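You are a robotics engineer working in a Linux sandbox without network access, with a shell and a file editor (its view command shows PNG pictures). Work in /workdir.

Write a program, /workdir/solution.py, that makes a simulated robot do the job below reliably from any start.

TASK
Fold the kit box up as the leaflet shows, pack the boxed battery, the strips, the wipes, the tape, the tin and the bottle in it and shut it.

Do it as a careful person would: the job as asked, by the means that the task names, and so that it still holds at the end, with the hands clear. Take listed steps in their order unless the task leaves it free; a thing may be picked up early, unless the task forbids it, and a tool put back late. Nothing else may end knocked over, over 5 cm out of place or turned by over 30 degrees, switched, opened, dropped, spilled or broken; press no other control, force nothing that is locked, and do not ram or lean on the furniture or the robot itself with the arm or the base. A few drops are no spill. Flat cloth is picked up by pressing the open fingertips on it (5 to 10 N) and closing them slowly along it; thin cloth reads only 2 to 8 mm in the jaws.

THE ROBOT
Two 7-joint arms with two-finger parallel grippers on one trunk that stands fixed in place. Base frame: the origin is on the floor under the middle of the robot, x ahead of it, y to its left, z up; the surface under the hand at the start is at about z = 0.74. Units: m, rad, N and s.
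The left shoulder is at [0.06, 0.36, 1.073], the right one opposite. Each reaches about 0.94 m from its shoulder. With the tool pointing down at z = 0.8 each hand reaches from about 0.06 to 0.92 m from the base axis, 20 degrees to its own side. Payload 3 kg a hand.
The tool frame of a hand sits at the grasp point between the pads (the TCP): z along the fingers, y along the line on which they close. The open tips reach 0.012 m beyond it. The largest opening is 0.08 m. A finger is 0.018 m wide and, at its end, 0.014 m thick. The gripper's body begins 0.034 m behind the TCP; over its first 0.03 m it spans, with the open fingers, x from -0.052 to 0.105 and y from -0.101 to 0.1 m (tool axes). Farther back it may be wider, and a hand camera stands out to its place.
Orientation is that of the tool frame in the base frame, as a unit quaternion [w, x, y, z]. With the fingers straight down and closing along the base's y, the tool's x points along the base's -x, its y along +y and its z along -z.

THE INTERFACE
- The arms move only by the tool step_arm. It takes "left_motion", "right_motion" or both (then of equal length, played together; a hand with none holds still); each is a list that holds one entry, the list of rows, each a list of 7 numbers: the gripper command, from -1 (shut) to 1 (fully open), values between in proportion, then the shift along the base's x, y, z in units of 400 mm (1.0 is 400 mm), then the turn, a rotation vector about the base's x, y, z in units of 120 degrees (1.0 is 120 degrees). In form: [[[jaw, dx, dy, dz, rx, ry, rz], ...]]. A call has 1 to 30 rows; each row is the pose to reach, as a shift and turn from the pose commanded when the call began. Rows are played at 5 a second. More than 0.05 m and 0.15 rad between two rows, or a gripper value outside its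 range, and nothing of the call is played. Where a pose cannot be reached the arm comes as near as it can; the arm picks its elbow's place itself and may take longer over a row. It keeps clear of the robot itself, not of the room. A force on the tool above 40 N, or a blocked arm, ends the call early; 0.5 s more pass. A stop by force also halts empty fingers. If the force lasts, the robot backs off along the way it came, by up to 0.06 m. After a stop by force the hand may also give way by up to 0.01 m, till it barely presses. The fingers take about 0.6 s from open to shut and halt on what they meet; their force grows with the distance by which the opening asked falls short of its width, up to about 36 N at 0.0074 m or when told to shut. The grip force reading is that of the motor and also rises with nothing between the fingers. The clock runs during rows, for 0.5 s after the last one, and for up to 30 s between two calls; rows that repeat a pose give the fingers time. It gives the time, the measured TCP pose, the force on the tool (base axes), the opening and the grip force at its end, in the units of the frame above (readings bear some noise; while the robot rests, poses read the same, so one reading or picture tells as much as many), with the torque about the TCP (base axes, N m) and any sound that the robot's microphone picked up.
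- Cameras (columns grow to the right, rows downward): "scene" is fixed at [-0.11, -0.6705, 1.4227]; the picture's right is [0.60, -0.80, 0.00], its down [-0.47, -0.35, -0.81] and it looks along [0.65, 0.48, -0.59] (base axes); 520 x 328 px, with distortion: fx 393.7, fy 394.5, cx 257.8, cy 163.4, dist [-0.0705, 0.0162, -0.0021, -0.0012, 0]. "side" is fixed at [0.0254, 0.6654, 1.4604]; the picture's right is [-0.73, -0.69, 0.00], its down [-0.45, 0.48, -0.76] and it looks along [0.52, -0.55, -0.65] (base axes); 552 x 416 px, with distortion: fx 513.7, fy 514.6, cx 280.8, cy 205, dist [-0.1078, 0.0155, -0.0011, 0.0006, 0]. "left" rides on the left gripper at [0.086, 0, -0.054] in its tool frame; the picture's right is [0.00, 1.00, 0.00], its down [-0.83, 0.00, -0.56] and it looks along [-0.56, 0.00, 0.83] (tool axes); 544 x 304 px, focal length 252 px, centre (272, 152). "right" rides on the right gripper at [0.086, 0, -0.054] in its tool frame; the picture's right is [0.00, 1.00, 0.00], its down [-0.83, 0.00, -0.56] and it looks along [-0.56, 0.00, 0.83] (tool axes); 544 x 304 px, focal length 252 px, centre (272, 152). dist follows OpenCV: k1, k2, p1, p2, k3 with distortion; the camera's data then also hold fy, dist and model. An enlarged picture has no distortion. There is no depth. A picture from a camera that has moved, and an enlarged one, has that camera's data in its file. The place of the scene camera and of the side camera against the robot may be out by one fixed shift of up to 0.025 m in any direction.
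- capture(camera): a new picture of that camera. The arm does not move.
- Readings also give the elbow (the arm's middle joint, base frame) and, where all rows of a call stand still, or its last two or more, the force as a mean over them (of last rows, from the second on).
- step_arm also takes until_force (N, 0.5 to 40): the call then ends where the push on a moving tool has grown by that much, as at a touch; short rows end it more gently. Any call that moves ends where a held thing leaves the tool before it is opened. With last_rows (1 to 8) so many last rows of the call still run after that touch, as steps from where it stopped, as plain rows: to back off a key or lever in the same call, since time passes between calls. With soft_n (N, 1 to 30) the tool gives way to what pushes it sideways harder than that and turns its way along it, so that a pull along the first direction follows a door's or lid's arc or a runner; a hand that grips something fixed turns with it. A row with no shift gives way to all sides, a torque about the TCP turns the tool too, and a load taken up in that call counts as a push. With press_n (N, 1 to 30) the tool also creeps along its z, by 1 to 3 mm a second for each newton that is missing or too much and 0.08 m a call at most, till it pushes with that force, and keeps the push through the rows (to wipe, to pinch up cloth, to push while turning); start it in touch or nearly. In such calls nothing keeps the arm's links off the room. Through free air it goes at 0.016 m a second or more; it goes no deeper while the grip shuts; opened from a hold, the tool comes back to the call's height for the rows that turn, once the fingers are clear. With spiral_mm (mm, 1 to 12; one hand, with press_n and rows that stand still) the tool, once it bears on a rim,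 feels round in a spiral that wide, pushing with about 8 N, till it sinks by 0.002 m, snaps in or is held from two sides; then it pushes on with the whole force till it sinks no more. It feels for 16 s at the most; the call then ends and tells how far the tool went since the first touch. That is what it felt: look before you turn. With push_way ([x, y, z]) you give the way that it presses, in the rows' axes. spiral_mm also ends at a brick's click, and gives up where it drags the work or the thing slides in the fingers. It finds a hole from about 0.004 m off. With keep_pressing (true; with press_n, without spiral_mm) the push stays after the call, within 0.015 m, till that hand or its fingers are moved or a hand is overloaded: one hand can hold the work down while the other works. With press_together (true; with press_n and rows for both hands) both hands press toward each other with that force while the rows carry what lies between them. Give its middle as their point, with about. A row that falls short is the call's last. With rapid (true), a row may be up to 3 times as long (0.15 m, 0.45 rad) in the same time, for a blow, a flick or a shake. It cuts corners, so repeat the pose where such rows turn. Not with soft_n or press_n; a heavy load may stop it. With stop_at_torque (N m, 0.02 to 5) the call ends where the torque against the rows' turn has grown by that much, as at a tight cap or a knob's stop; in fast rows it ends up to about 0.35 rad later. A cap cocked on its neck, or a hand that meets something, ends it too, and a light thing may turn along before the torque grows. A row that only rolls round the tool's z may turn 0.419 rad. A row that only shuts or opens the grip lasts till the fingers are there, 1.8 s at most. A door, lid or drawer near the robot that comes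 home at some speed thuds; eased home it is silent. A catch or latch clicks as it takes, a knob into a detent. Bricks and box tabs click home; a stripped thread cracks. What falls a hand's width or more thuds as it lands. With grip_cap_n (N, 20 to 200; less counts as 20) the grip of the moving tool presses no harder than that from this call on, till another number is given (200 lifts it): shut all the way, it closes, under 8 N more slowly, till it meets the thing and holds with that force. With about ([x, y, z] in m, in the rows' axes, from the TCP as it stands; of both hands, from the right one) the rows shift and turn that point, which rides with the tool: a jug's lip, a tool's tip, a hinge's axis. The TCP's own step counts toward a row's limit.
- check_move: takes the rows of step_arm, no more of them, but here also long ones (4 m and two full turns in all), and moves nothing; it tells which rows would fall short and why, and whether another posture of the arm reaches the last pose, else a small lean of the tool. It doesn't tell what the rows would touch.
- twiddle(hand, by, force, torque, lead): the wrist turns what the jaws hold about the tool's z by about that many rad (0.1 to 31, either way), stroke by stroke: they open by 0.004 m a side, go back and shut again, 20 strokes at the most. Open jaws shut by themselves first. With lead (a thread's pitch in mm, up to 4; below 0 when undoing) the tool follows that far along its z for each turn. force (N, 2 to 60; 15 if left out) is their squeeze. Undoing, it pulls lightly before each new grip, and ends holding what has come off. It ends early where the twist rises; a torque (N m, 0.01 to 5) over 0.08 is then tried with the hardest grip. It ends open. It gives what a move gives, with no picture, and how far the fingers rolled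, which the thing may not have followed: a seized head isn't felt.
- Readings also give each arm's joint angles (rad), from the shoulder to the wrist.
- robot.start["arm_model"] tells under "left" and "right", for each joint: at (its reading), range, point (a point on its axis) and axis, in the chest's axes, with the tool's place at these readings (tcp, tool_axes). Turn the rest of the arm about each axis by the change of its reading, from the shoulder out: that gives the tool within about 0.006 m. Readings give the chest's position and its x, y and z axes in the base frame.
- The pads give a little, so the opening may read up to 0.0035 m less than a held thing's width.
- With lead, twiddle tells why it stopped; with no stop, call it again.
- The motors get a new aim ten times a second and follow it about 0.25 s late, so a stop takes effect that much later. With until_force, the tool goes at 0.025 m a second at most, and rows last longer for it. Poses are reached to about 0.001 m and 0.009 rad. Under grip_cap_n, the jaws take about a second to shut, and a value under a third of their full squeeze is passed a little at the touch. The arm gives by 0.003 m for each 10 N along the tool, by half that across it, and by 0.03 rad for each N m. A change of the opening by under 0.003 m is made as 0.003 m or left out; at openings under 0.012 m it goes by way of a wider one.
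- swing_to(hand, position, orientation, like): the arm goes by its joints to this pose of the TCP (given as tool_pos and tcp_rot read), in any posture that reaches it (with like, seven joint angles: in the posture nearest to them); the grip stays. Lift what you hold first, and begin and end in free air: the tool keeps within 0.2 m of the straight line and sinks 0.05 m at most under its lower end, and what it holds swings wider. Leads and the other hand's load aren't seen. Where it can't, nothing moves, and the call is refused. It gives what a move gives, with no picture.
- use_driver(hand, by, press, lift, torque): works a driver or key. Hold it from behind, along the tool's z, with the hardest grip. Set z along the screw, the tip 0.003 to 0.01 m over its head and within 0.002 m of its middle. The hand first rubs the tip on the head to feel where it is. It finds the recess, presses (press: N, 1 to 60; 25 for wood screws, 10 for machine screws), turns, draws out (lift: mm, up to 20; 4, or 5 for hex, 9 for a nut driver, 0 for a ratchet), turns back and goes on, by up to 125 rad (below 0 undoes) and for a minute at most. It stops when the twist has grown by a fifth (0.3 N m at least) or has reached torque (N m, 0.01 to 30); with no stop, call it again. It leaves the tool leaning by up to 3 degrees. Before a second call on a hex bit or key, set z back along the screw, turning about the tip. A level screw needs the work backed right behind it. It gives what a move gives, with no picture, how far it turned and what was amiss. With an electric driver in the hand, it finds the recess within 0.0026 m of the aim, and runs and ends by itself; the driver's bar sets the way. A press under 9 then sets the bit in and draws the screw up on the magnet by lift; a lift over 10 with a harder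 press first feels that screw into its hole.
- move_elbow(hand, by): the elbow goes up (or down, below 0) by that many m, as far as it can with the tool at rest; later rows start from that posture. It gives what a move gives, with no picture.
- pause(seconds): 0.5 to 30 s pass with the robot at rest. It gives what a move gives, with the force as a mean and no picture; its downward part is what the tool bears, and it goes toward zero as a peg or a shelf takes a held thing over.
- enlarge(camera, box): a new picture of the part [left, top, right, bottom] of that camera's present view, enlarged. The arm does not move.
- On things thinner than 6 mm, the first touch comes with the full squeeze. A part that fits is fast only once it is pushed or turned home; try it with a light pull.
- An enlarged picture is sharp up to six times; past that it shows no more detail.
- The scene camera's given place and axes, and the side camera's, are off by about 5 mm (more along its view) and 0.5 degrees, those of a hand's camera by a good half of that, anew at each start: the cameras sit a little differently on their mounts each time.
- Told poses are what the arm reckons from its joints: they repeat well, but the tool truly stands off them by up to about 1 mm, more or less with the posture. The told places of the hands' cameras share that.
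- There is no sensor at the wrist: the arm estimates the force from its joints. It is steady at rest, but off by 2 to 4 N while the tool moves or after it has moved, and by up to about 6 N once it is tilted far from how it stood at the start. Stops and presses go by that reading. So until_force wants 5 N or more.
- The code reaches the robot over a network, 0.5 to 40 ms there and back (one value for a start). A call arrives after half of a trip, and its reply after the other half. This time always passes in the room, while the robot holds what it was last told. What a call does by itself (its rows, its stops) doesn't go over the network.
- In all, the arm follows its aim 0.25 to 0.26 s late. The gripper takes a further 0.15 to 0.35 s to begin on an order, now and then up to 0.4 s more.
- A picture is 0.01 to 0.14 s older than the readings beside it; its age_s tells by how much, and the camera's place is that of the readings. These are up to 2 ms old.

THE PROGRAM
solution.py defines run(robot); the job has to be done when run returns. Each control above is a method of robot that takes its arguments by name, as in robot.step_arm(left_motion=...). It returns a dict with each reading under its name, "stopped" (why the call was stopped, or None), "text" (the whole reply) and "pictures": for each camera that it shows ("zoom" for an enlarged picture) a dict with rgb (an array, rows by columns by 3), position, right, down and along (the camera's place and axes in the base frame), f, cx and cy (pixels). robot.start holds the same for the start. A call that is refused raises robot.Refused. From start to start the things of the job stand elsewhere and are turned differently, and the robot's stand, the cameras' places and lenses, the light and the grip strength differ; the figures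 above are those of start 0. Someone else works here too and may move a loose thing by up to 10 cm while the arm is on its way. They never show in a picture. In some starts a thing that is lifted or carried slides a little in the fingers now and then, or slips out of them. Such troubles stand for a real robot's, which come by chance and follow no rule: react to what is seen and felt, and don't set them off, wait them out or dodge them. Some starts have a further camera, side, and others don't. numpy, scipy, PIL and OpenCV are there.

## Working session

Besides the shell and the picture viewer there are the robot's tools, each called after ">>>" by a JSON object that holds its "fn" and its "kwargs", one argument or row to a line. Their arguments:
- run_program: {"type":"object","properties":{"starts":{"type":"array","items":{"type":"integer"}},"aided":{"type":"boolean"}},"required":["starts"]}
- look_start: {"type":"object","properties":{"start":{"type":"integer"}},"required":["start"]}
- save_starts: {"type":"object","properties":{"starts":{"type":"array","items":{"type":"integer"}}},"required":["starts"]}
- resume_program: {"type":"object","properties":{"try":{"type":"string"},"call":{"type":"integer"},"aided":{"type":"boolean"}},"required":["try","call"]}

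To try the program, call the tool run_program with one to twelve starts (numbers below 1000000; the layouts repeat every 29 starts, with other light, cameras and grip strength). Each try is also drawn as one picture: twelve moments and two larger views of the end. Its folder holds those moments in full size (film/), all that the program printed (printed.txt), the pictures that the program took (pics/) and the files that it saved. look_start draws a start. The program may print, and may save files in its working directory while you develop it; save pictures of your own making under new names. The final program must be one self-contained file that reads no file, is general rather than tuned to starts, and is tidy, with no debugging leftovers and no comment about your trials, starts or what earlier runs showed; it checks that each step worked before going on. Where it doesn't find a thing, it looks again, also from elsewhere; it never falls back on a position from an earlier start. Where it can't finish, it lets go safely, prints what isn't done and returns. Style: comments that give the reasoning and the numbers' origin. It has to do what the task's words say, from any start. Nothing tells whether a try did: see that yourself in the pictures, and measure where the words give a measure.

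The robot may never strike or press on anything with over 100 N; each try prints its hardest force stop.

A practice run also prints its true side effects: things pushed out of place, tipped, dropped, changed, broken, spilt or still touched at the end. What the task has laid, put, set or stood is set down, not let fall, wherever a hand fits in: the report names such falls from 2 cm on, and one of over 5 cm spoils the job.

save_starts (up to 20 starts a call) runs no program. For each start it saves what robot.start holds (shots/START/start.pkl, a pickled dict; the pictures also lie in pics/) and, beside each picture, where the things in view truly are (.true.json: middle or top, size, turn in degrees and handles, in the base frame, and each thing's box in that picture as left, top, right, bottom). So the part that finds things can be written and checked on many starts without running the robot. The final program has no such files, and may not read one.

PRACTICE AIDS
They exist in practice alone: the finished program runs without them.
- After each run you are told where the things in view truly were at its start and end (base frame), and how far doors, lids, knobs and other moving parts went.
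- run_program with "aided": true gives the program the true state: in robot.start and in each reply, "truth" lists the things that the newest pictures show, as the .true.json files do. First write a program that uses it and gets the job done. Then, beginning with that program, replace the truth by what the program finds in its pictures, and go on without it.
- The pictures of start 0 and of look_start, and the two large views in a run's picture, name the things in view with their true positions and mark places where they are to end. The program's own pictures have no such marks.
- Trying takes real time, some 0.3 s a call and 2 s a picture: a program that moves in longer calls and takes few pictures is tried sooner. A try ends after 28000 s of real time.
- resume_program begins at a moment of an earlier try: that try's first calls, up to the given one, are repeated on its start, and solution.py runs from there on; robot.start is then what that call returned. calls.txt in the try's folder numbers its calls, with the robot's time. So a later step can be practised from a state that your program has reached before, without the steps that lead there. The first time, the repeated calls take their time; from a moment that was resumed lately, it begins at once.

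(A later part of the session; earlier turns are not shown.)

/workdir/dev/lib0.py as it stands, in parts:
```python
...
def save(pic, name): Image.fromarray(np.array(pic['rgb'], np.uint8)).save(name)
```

```bash
cd /workdir && python3 -c "
import json
t=json.load(open('shots/16/pics/000_scene.true.json'))
print(json.dumps(t)[:7000])
"; cat runs/043_start16/printed.txt | head -50; ls tmp pics
```

```text
{"time_s": 0.0, "things": [{"name": "kit box", "centre": [0.593, 0.012, 0.741], "size": [0.213, 0.178, 0.003], "yaw": 180.0, "tilt": 0, "foot_top_z": [0.74, 0.743], "box": [204, 152, 286, 204]}, {"name": "boxed battery", "centre": [0.48, 0.324, 0.748], "size": [0.102, 0.048, 0.017], "yaw": 20.0, "tilt": 0, "foot_top_z": [0.74, 0.757], "box": [223, 258, 267, 281]}, {"name": "kit box inside", "top": [0.593, 0.011, 0.743], "size": [0.186, 0.141], "yaw": 180.0}, {"name": "strips", "centre": [0.586, -0.398, 0.748], "size": [0.07, 0.04, 0.016], "yaw": 163.0, "tilt": 0, "foot_top_z": [0.74, 0.756], "box": [273, 103, 293, 116]}, {"name": "wipes", "centre": [0.604, 0.345, 0.749], "size": [0.058, 0.046, 0.018], "yaw": -67.0, "tilt": 0, "foot_top_z": [0.74, 0.758], "box": [184, 249, 205, 274]}, {"name": "tape", "centre": [0.477, -0.376, 0.75], "size": [0.044, 0.044, 0.02], "yaw": -120.0, "tilt": 0, "foot_top_z": [0.74, 0.76], "box": [303, 112, 314, 123]}, {"name": "tin", "centre": [0.77, 0.323, 0.749], "size": [0.04, 0.04, 0.018], "yaw": 167.0, "tilt": 0, "foot_top_z": [0.74, 0.758], "box": [134, 227, 150, 243]}, {"name": "bottle", "centre": [0.746, -0.332, 0.749], "size": [0.07, 0.03, 0.018], "yaw": 89.0, "tilt": 0, "foot_top_z": [0.74, 0.758], "box": [237, 104, 247, 116]}, {"name": "kit box lid flap", "centre": [0.591, -0.315, 0.741], "handles": [[0.591, -0.329, 0.741]], "moves":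 "turns", "axis": [-1.0, 0.01, 0.0], "pivot": [0.591, -0.295, 0.741], "now": 0.0, "shut_open": [90.0, 0.0], "box": [252, 115, 299, 129]}, {"name": "kit box lid", "centre": [0.592, -0.211, 0.741], "moves": "turns", "axis": [-1.0, 0.01, 0.0], "pivot": [0.592, -0.127, 0.741], "now": 0.0, "shut_open": [90.0, 0.0], "box": [234, 119, 300, 156]}, {"name": "kit box left lid wing", "centre": [0.713, -0.215, 0.741], "handles": [[0.728, -0.226, 0.741]], "moves": "turns", "axis": [-0.01, -1.0, 0.0], "pivot": [0.694, -0.211, 0.741], "now": 0.0, "shut_open": [90.0, 0.0], "box": [229, 120, 250, 142]}, {"name": "kit box right lid wing", "centre": [0.47, -0.213, 0.741], "handles": [[0.456, -0.225, 0.741]], "moves": "turns", "axis": [0.01, 1.0, 0.0], "pivot": [0.49, -0.21, 0.741], "now": 0.0, "shut_open": [90.0, 0.0], "box": [290, 130, 310, 156]}, {"name": "kit box back wall", "centre": [0.592, -0.102, 0.741], "moves": "turns", "axis": [-1.0, 0.01, 0.0], "pivot": [0.593, -0.077, 0.741], "now": -0.0, "shut_open": [90.0, 0.0], "box": [227, 143, 290, 165]}, {"name": "kit box inner wall", "centre": [0.594, 0.183, 0.741], "handles": [[0.594, 0.2, 0.741]], "moves": "turns", "axis": [1.0, -0.01, 0.0], "pivot": [0.594, 0.158, 0.741], "now": -0.0, "shut_open": [90.0, 0.0], "box": [189, 200, 263, 232]}, {"name": "kit box left back ear", "centre": [0.724, -0.102, 0.741], "handles": [[0.714, -0.123, 0.741]], "moves": "turns", "axis": [-1.0, 0.01, 0.0], "pivot": [0.725, -0.074, 0.741], "now": 0.0, "shut_open": [90.0, 0.0], "box": [214, 141, 233, 152]}, {"name": "kit box right back ear", "centre": [0.461, -0.101, 0.741], "handles": [[0.465, -0.122, 0.741]], "moves": "turns", "axis": [-1.0, 0.01, 0.0], "pivot": [0.46, -0.073, 0.741], "now": 0.0, "shut_open": [90.0, 0.0], "box": [287, 156, 303, 169]}]}
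pics:

tmp:
l.png
lfull.png
m1.png
o.png
s.png
t.png
```

View /workdir/runs/043_start16/film.png

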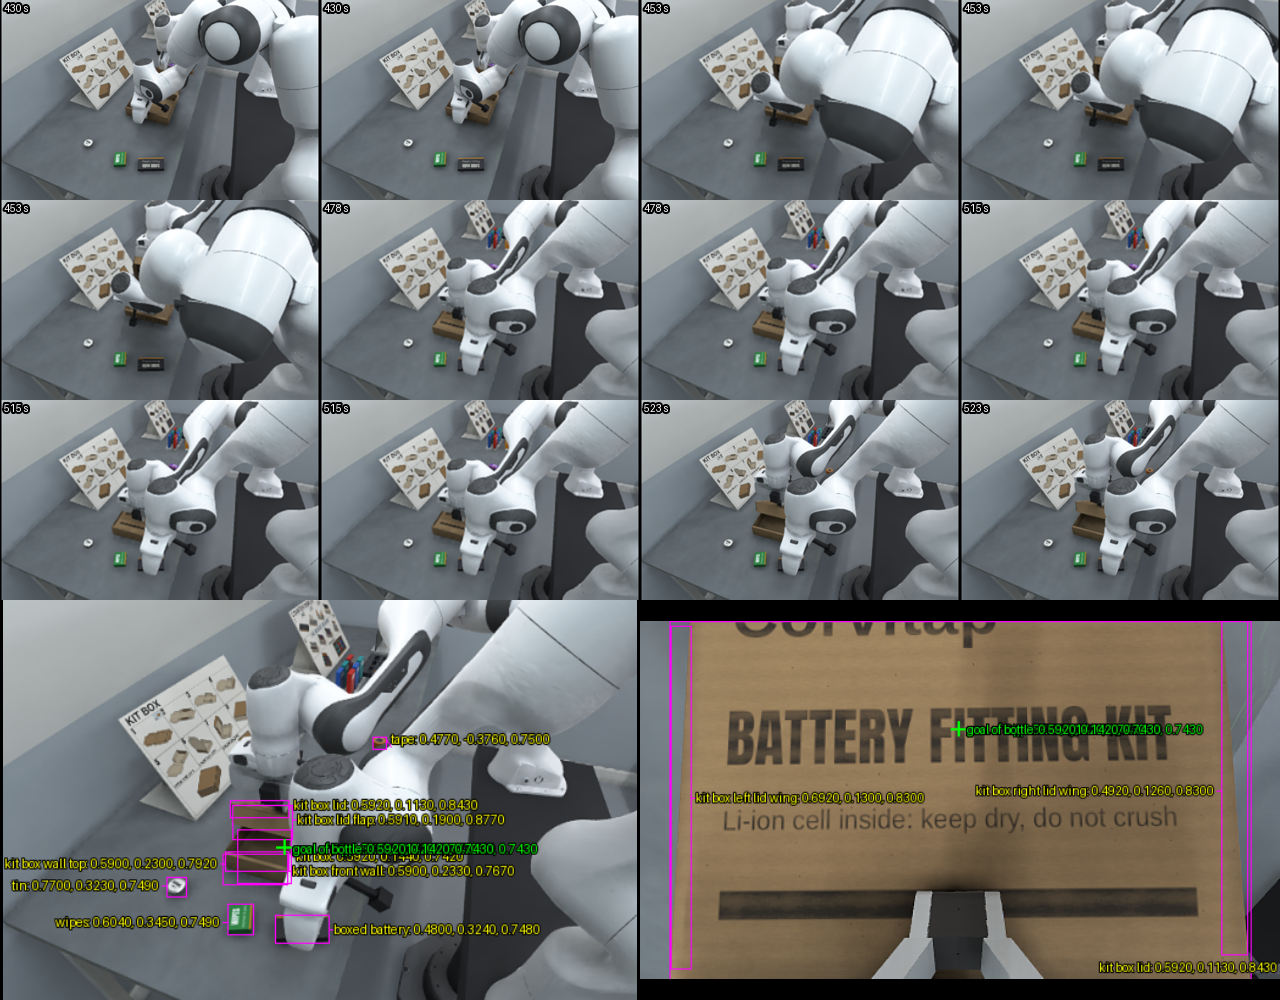

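```bash
cd /workdir && ls runs; ls runs/001*/ runs/001*/pics runs/002*/pics 2>/dev/null | head -80
```

```text
002_start1
004_start15
005_start15
006_start16
007_start16
008_start16
009_start16
010_start16
011_start16
012_start16
013_start16
014_start16
015_start16
016_start16
017_start16
018_start16
019_start16
020_start16
021_start16
022_start16
023_start16
024_start16
025_start16
026_start16
027_start16
028_start16
029_start16
030_start16
031_start16
032_start16
033_start16
034_start16
035_start16
036_start16
037_start16
038_start16
039_start16
040_start16
041_start16
042_start16
043_start16
runs/002_start1/pics:
000_left.json
000_left.png
000_right.json
000_right.png
000_scene.json
000_scene.png
000_side.json
000_side.png
```

```bash
cd /workdir && ls runs/004_start15 runs/004_start15/pics runs/005_start15 runs/005_start15/pics runs/006_start16/pics
```

```text
runs/004_start15:
calls.txt
film
film.png
leaf.png
leaf0.png
leaf1.png
leaf2.png
leaf3.png
leaf4.png
pics
printed.txt
solution.py
top.pkl
top.png
z0.pkl
z1.pkl
z2.pkl
z3.pkl
z4.pkl
z5.pkl

runs/004_start15/pics:
000_left.json
000_left.png
000_right.json
000_right.png
000_scene.json
000_scene.png
000_side.json
000_side.png
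004_right.json
004_right.png
005_zoom.json
005_zoom.png
006_zoom.json
006_zoom.png
007_zoom.json
007_zoom.png
008_zoom.json
008_zoom.png
009_zoom.json
009_zoom.png
010_zoom.json
010_zoom.png
012_right.json
012_right.png
013_zoom.json
013_zoom.png
014_zoom.json
014_zoom.png
015_zoom.json
015_zoom.png
016_zoom.json
016_zoom.png
017_zoom.json
017_zoom.png

runs/005_start15:
c0.pkl
c1.pkl
c10.pkl
c11.pkl
c12.pkl
c13.pkl
c14.pkl
c15.pkl
c16.pkl
c17.pkl
c18.pkl
c19.pkl
c2.pkl
c20.pkl
c3.pkl
c4.pkl
c5.pkl
c6.pkl
c7.pkl
c8.pkl
c9.pkl
calls.txt
film
film.png
leaf.png
leafb.png
pics
printed.txt
solution.py
z0.pkl
z1.pkl
z10.pkl
z11.pkl
z12.pkl
z13.pkl
z14.pkl
z15.pkl
z16.pkl
z17.pkl
z18.pkl
z19.pkl
z2.pkl
z20.pkl
z21.pkl
z22.pkl
z23.pkl
z3.pkl
z4.pkl
z5.pkl
z6.pkl
z7.pkl
z8.pkl
z9.pkl

runs/005_start15/pics:
000_left.json
000_left.png
000_right.json
000_right.png
000_scene.json
000_scene.png
000_side.json
000_side.png
004_right.json
004_right.png
006_right.json
006_right.png
007_zoom.json
007_zoom.png
008_zoom.json
008_zoom.png
009_zoom.json
009_zoom.png
010_zoom.json
010_zoom.png
011_zoom.json
011_zoom.png
012_zoom.json
012_zoom.png
013_zoom.json
013_zoom.png
014_zoom.json
014_zoom.png
015_zoom.json
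015_zoom.png
016_zoom.json
016_zoom.png
017_zoom.json
017_zoom.png
018_zoom.json
018_zoom.png
019_zoom.json
019_zoom.png
020_zoom.json
020_zoom.png
021_zoom.json
021_zoom.png
022_zoom.json
022_zoom.png
023_zoom.json
023_zoom.png
024_zoom.json
024_zoom.png
025_zoom.json
025_zoom.png
026_zoom.json
026_zoom.png
027_zoom.json
027_zoom.png
028_zoom.json
028_zoom.png
029_zoom.json
029_zoom.png
030_zoom.json
030_zoom.png
032_right.json
032_right.png
033_zoom.json
033_zoom.png
034_zoom.json
034_zoom.png
035_zoom.json
035_zoom.png
037_zoom.json
037_zoom.png
038_zoom.json
038_zoom.png
039_zoom.json
039_zoom.png
041_right.json
041_right.png
042_zoom.json
042_zoom.png
043_zoom.json
043_zoom.png
044_zoom.json
044_zoom.png
045_zoom.json
045_zoom.png
046_zoom.json
046_zoom.png
047_zoom.json
047_zoom.png
049_right.json
049_right.png
050_zoom.json
050_zoom.png
051_zoom.json
051_zoom.png
052_zoom.json
052_zoom.png
053_zoom.json
053_zoom.png
054_zoom.json
054_zoom.png
055_zoom.json
055_zoom.png

runs/006_start16/pics:
000_left.json
000_left.png
000_right.json
000_right.png
000_scene.json
000_scene.png
000_side.json
000_side.png
008_left.json
008_left.png
009_zoom.json
009_zoom.png
014_left.json
014_left.png
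015_zoom.json
015_zoom.png
019_left.json
019_left.png
020_zoom.json
020_zoom.png
```

View /workdir/runs/005_start15/leaf.png

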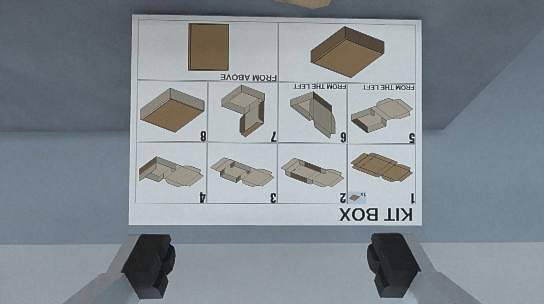

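```bash
cd /workdir && cat runs/042_start16/log.txt; sed -n '/^def body/,$p' runs/042_start16/solution.py
```

```text
#227 engaged: t=437 r(-0.6,313.1,3.8) F(-1,6,-0) op0 l(0.2,-89.0,30.0) F(-1,-4,0) op9 B=588,18,741,-180,0 top=86 inner=95 front=90 flap=101 lid=-2 Rwing=98 Lwing=95 Rs=89 Ls=89
#228 lifted: t=440 r(-0.5,279.4,108.4) F(-1,1,-1) op0 l(0.4,-87.6,29.9) F(0,-0,-0) op9 B=588,17,741,-180,0 top=86 inner=95 front=90 flap=98 lid=10 Rwing=98 Lwing=95 Rs=89 Ls=89
#229 slope 40: t=441 r(-0.3,271.5,122.2) F(-2,0,-1) op0 B=588,16,742,-180,0 top=86 inner=95 front=90 flap=98 lid=11 Rwing=98 Lwing=95 Rs=89 Ls=89
#230 slope 50: t=442 r(-0.1,245.5,150.2) F(-1,1,-0) op0 B=588,16,742,-180,0 top=86 inner=95 front=90 flap=98 lid=13 Rwing=98 Lwing=95 Rs=89 Ls=89
#231 slope 60: t=444 r(0.1,215.1,173.3) F(-1,-0,-2) op0 B=588,16,742,-180,0 top=86 inner=95 front=90 flap=98 lid=13 Rwing=98 Lwing=95 Rs=89 Ls=89
#232 slope 75: t=445 r(0.1,163.1,197.2) F(-0,1,-0) op0 B=588,16,742,-180,0 top=86 inner=95 front=90 flap=98 lid=13 Rwing=98 Lwing=95 Rs=89 Ls=89
#233 slope 88: t=447 r(-0.1,114.9,206.2) F(-0,1,-2) op0 B=588,16,742,-180,0 top=85 inner=95 front=90 flap=98 lid=12 Rwing=98 Lwing=95 Rs=89 Ls=89
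#234 up: t=449 r(-0.2,67.3,200.2) F(-1,1,0) op0 B=588,16,742,-180,0 top=85 inner=95 front=90 flap=98 lid=11 Rwing=98 Lwing=95 Rs=89 Ls=89
#235 up: t=449 r(-0.2,67.3,200.2) F(-1,1,0) op0 B=588,16,742,-180,0 top=85 inner=95 front=90 flap=98 lid=11 Rwing=98 Lwing=95 Rs=89 Ls=89
   #238 STOP stopped in row 3 (left hand): the force on the tool passed its limit at 40 N (the readings are from after the stop); the commanded pose is now the measured one
   #239 STOP stopped in row 9 (left hand): the force on the tool passed its limit at 42 N (the readings are from after the stop); the commanded pose is now the measured one
#239 stop: t=457 l(-1.6,-100.2,54.5) F(-1,-1,2) op2 r(-0.2,67.6,200.3) F(0,1,1) op0 B=591,21,762,180,14 top=84 lid=6 inner=95 front=89 flap=98 Rwing=98 Lwing=95 Rs=89 back=81
#240 lid 25: t=458 r(0.1,37.8,190.9) F(-1,1,-0) op0 l(-1.3,-100.5,54.6) F(-1,-1,1) op2 B=591,21,762,-180,14 top=84 lid=8 inner=95 front=90 flap=98 Rwing=98 Lwing=95 back=90 Rs=89
#241 lid 40: t=459 r(-0.0,4.5,171.2) F(-2,1,1) op0 l(-1.4,-101.2,55.0) F(-2,-3,1) op2 B=591,22,766,-180,16 top=84 lid=28 inner=95 front=90 flap=98 Rwing=98 Lwing=95 back=90 Rs=89
#242 lid 50: t=460 r(-0.4,-15.4,152.5) F(-1,0,-0) op0 l(-1.4,-101.4,54.9) F(-2,-4,1) op2 B=591,22,768,-180,17 top=84 lid=43 inner=95 front=90 flap=98 Rwing=98 Lwing=95 back=90 Rs=89
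#243 lid 60: t=462 r(-0.6,-30.0,134.1) F(-2,4,5) op0 l(-1.5,-102.5,54.5) F(-0,-6,1) op2 B=591,23,770,-180,19 top=84 lid=56 inner=95 front=90 flap=137 Rwing=98 Lwing=95 back=91 RBe=92
#246 lid 66: t=466 r(-0.4,-38.8,115.3) F(-1,1,1) op0 B=589,86,741,-180,0 lid=46 flap=98 Rwing=98 Lwing=95 back=90 RBe=90 LBe=90 top=84 Rs=89
#247 lid 72: t=468 r(-0.4,-45.0,100.8) F(-2,0,0) op0 B=589,86,741,-180,0 lid=56 flap=98 Rwing=98 back=90 Lwing=95 top=84 RBe=90 LBe=90 inner=95
#248 lid 76: t=469 r(-0.2,-48.0,89.8) F(-1,0,1) op0 B=589,86,741,-180,0 lid=63 flap=98 back=90 Rwing=98 Lwing=95 top=84 RBe=90 LBe=90 inner=95
#249 lid 80: t=470 r(-0.1,-50.3,79.8) F(-2,-0,2) op0 B=590,86,741,-180,0 lid=70 back=90 flap=98 Rwing=98 Lwing=95 top=84 RBe=90 inner=95 LBe=90
#250 lid 84: t=471 r(-0.6,-51.6,69.9) F(-2,-1,1) op0 B=590,86,741,-180,0 lid=78 back=90 flap=98 Rwing=98 Lwing=95 top=84 RBe=90 inner=95 LBe=90
#251 lid 87: t=472 r(-0.4,-52.0,61.2) F(-1,-1,1) op0 B=590,86,741,-180,0 lid=84 back=90 flap=98 Rwing=98 top=84 Lwing=95 inner=95 RBe=90 LBe=90
#252 lid 90: t=473 r(-0.6,-52.7,53.9) F(-1,-1,1) op0 B=590,86,741,-180,0 lid=89 back=90 flap=98 Rwing=98 top=84 inner=95 RBe=90 Lwing=95 LBe=90
#253 lid 91: t=474 r(-0.5,-52.9,51.9) F(-1,-1,2) op0 B=590,86,741,-180,0 lid=91 back=90 flap=98 Rwing=98 top=84 inner=95 RBe=90 Lwing=95 LBe=90
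#255 off 5: t=474 r(-0.4,-52.7,55.5) F(-1,-1,-1) op0 B=590,86,741,-180,0 lid=88 back=90 flap=98 Rwing=98 top=84 inner=95 Lwing=95 RBe=90 LBe=90
#256 off 15: t=475 r(-0.7,-52.6,65.8) F(-2,0,1) op0 B=590,86,741,-180,0 lid=81 back=90 flap=98 Rwing=98 top=84 Lwing=95 inner=95 RBe=90 LBe=90
#257 off 40: t=476 r(-0.1,-52.7,90.1) F(-2,-1,0) op0 B=590,88,741,-180,0 lid=71 flap=98 Rwing=98 back=85 Lwing=95 top=84 RBe=89 inner=95 LBe=89
#258 off 100: t=478 r(-0.5,-52.3,150.2) F(-0,0,-2) op0 B=589,91,741,-180,0 flap=98 lid=57 Rwing=98 Lwing=95 back=75 top=84 RBe=88 LBe=88 inner=95
#260 end: t=483 B=589,91,741,-180,0 flap=98 lid=57 Rwing=98 Lwing=95 back=75 top=84 RBe=88 LBe=88 inner=95
def body(j):
    F,B=j.F,j.B; arms,at=j.arms,j.box.pose
    R,part=attitude(90),TIP-[9,0,0]
    j.over(B,[0,316,4],R,0,part=part)
    arms.move(B,at([0,309,4],R,part),step=3)
    way=j.box.way([0,-1,0])
    arms.play({B: arms.route(B,[arms.aim[B]]*5)},press_n=7,push_way=way); show(j,'engaged',B,F)
    p=j.tip(B,part)[0]
    arms.play({B: arms.route(B,[at(p+[0,-218*(cos(3)-cos(a)),218*(sin(a)-sin(3))],R,part) for a in [4,5,6,8]+list(range(10,33,2))])},press_n=7,push_way=way); show(j,'lifted',B,F)
    for s in (40,50,60,75,88):
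        assert arms.move(B,j.lid_pose(s-10,10),step=12); show(j,f'slope {s}',B)
    arms.move(B,j.lid_pose(90,12),step=8); show(j,'up',B)
    snap(j,[0,100,80],'side',200); show(j,'up',B)
    assert tr(j.robot.reply).get('back',90)>70
    arms.move(F,opening=50)
    j.over(F,[0,-93,35],attitude(-90,35,-90),0,part=TIP-[9,0,0])
    arms.move(F,at([0,-90.5,35],attitude(-90,35,-90),TIP-[9,0,0]),step=2)
    show(j,'stop',F,B)
    for l in (25,40,50,60):
        assert arms.move(B,j.lid_pose(89,l),step=10); show(j,f'lid {l}',B,F)
    p,R=j.tip(F); arms.move(F,at(p+[0,-60,40],R),at([150,-330,130],attitude(0)))
    snap(j,[0,0,60],'scene',200)
    for l in (66,72,76,80,84,87,90,91):
        ok=arms.move(B,j.lid_pose(88,l+2),step=4); show(j,f'lid {l}',B)
        if not ok or arms.force(B)[2]>15: break
    snap(j,[0,-40,40],'scene',150)
    p,R=j.tip(B)
    for h in (5,15,40,100):
        arms.move(B,at(p+[0,0,h],R),step=10); show(j,f'off {h}',B)
    arms.pause(5)
    snap(j,[0,0,40],'scene',200); show(j,'end')
def run(robot): harness(robot,Job,body,('041_start16',223))
```

```bash
cd /workdir && python3 -c "
from PIL import Image
import glob
for f in ['runs/004_start15/leaf%d.png'%i for i in range(5)]+['runs/005_start15/leafb.png']:
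    print(f, Image.open(f).size)
for f in sorted(glob.glob('runs/005_start15/pics/*zoom.png')): print(f[-12:], Image.open(f).size, end='; ')
ims=[Image.open(f).rotate(180).resize((408,228)) for f in sorted(glob.glob('runs/005_start15/pics/*zoom.png'))[:24]]
W=Image.new('RGB',(408*4,228*6))
for i,m in enumerate(ims): W.paste(m,(408*(i%4),228*(i//4)))
W.save('tmp/t.png')
"
```

```text
runs/004_start15/leaf0.png (544, 304)
runs/004_start15/leaf1.png (544, 304)
runs/004_start15/leaf2.png (544, 304)
runs/004_start15/leaf3.png (544, 304)
runs/004_start15/leaf4.png (544, 304)
runs/005_start15/leafb.png (544, 304)
007_zoom.png (544, 304); 008_zoom.png (544, 304); 009_zoom.png (544, 304); 010_zoom.png (544, 304); 011_zoom.png (544, 304); 012_zoom.png (544, 304); 013_zoom.png (544, 304); 014_zoom.png (544, 304); 015_zoom.png (544, 304); 016_zoom.png (544, 304); 017_zoom.png (544, 304); 018_zoom.png (544, 304); 019_zoom.png (544, 304); 020_zoom.png (544, 304); 021_zoom.png (544, 304); 022_zoom.png (544, 304); 023_zoom.png (544, 304); 024_zoom.png (544, 304); 025_zoom.png (544, 304); 026_zoom.png (544, 304); 027_zoom.png (544, 304); 028_zoom.png (544, 304); 029_zoom.png (544, 304); 030_zoom.png (544, 304); 033_zoom.png (544, 304); 034_zoom.png (544, 304); 035_zoom.png (544, 304); 037_zoom.png (544, 304); 038_zoom.png (544, 304); 039_zoom.png (544, 304); 042_zoom.png (544, 304); 043_zoom.png (544, 304); 044_zoom.png (544, 304); 045_zoom.png (544, 304); 046_zoom.png (544, 304); 047_zoom.png (544, 304); 050_zoom.png (544, 304); 051_zoom.png (544, 304); 052_zoom.png (544, 304); 053_zoom.png (544, 304); 054_zoom.png (544, 304); 055_zoom.png (544, 304); 
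```

View /workdir/tmp/t.png

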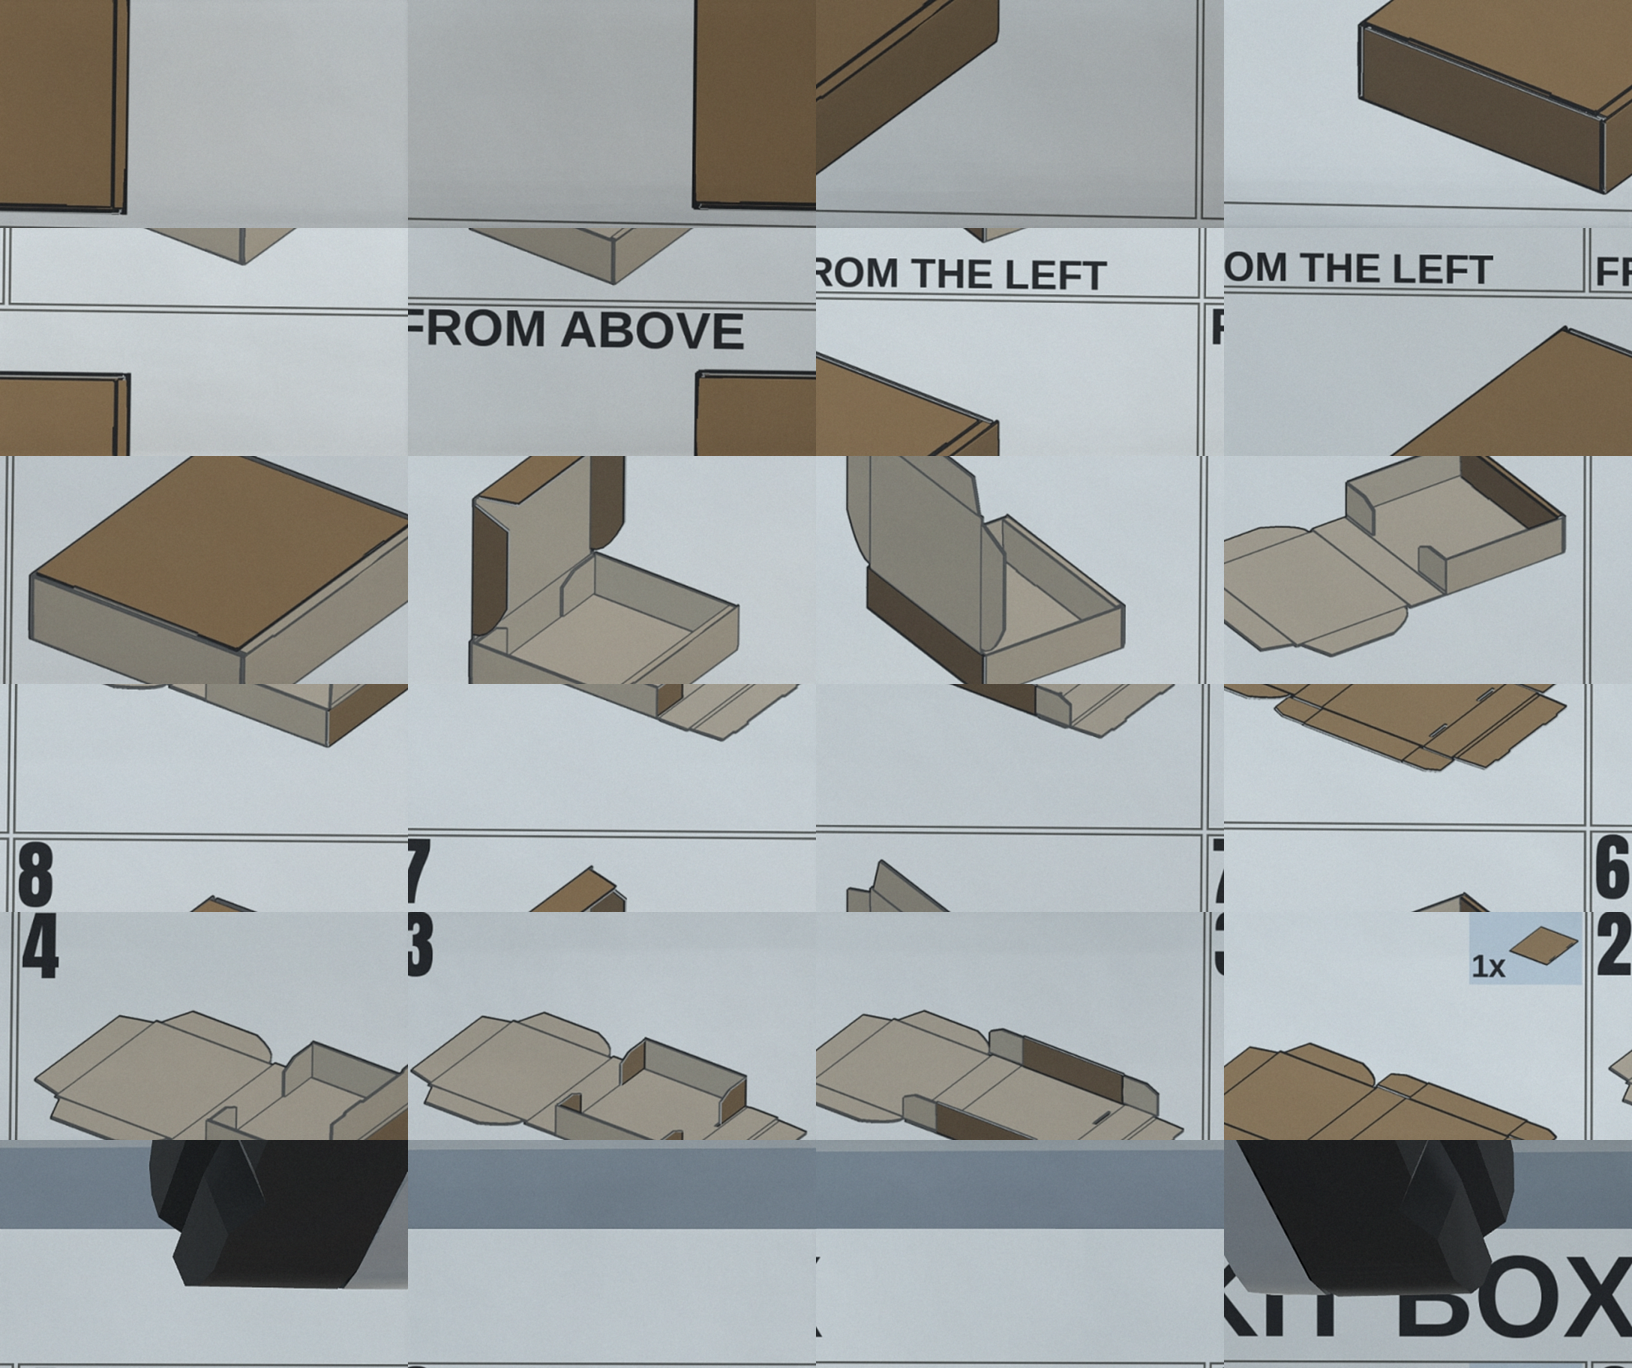

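```bash
cd /workdir && cat > dev/packopt.py <<'E'
import numpy as np, itertools, sys
from scipy.optimize import minimize
rng=np.random.default_rng(int(sys.argv[1]))
names=['battery','wipes','tin','strips','tape','bottle']
size={'battery':(102,48),'wipes':(58,46),'tin':(40,40),'strips':(70,40),'tape':(44,44),'bottle':(70,30)}
def gap(a,b):
    # (cx,cy,hx,hy,r)
    dx=abs(a[0]-b[0])-a[2]-b[2]; dy=abs(a[1]-b[1])-a[3]-b[3]
    return (np.hypot(dx,dy) if dx>0 and dy>0 else max(dx,dy))-a[4]-b[4]
def cons(x,ori,order):
    out=[];S=[];Fg=[]
    for i,n in enumerate(names):
        L,W=size[n]; u,v=x[2*i:2*i+2]; along_u=ori[i]  # closing direction along u
        if L==W: s=(u,v,0,0,L/2)
        else: s=(u,v,W/2,L/2,0) if along_u else (u,v,L/2,W/2,0)
        S.append(s); o=W/2+8.5
        Fg.append([(u+k*o,v,8.5,9,0) if along_u else (u,v+k*o,9,8.5,0) for k in(-1,1)])
        hx,hy=s[2]+s[4],s[3]+s[4]
        out+=[93+3-(u+hx),93+3+(u-hx),72+3-(v+hy),69+3+(v-hy)]
        for f in Fg[-1]:
            e=4 # finger base wider at wall top height
            out+=[105-e-(f[0]+f[2]),105-e+(f[0]-f[2]),84-e-(f[1]+f[3]),80.5-e+(f[1]-f[3])]
        if not along_u: out.append(24-v)
    for i in range(6):
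        for k in range(i):
            out.append(gap(S[i],S[k]))
            a,b=(i,k) if order[i]>order[k] else (k,i)
            out+=[gap(f,S[b])+1 for f in Fg[a]]
    return np.array(out)
best=[]
import time; t0=time.time()
while time.time()-t0<150:
    ori=rng.integers(0,2,6); order=rng.permutation(6)
    x=np.r_[(rng.random((6,2))*2-1).ravel()*np.tile([70,50],6),-20]
    r=minimize(lambda x:-x[-1],x,jac=lambda x:np.r_[np.zeros(12),-1],constraints=dict(type='ineq',fun=lambda x:cons(x,ori,order)-x[-1]),method='SLSQP',options=dict(maxiter=40))
    m=cons(r.x,ori,order).min(); best.append((m,ori,order,r.x))
best.sort(key=lambda b:-b[0]); print(len(best))
for m,ori,order,x in best[:5]:
    print(round(m,1),[(names[i],round(x[2*i]),round(x[2*i+1]),'u' if ori[i] else 'v') for i in np.argsort(order)])
E
(OMP_NUM_THREADS=1 python3 dev/packopt.py 1 > tmp/p1.txt &  OMP_NUM_THREADS=1 python3 dev/packopt.py 2 > tmp/p2.txt; wait); cat tmp/p1.txt tmp/p2.txt
```

```text
8888
2.2 [('battery', -29, -33, 'v'), ('wipes', -11, 40, 'u'), ('tin', 35, 14, 'v'), ('tape', 60, 51, 'u'), ('strips', 59, -37, 'v'), ('bottle', -67, 29, 'u')]
1.7 [('tin', 61, 53, 'u'), ('strips', 8, 25, 'u'), ('tape', -1, -46, 'u'), ('wipes', -53, 32, 'u'), ('bottle', -59, -32, 'v'), ('battery', 56, -19, 'u')]
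1.7 [('tape', -12, 14, 'u'), ('bottle', 67, 36, 'u'), ('wipes', -59, 44, 'u'), ('battery', -43, -34, 'v'), ('tin', 31, 22, 'v'), ('strips', 54, -35, 'u')]
1.6 [('bottle', -67, 38, 'u'), ('battery', 58, 22, 'u'), ('strips', -62, -33, 'u'), ('tape', -19, -36, 'v'), ('tin', 53, -50, 'u'), ('wipes', 4, 22, 'v')]
1.6 [('battery', -58, -19, 'u'), ('wipes', -10, 44, 'u'), ('tape', 69, -32, 'v'), ('bottle', 2, -43, 'v'), ('strips', 51, 38, 'u'), ('tin', 3, -6, 'u')]
8801
2.3 [('bottle', -67, 31, 'u'), ('tape', -10, 15, 'v'), ('tin', 13, 53, 'u'), ('wipes', 52, -41, 'u'), ('battery', -41, -33, 'v'), ('strips', 62, 26, 'u')]
1.7 [('battery', 43, -24, 'v'), ('bottle', -3, 38, 'u'), ('tin', -29, -27, 'v'), ('tape', -72, -36, 'v'), ('wipes', 53, 34, 'u'), ('strips', -55, 22, 'v')]
1.5 [('bottle', 58, -43, 'v'), ('battery', -59, -19, 'u'), ('tin', -59, 54, 'u'), ('wipes', -4, -4, 'v'), ('tape', 0, 44, 'u'), ('strips', 62, 9, 'u')]
1.4 [('strips', -59, 1, 'v'), ('tin', -30, 42, 'u'), ('battery', 43, 23, 'v'), ('tape', -61, -49, 'u'), ('wipes', 0, -32, 'u'), ('bottle', 60, -43, 'v')]
1.2 [('wipes', 66, 14, 'v'), ('strips', -60, -38, 'v'), ('tin', -1, 11, 'u'), ('tape', -18, 51, 'u'), ('bottle', -68, 19, 'u'), ('battery', 28, -34, 'v')]
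```

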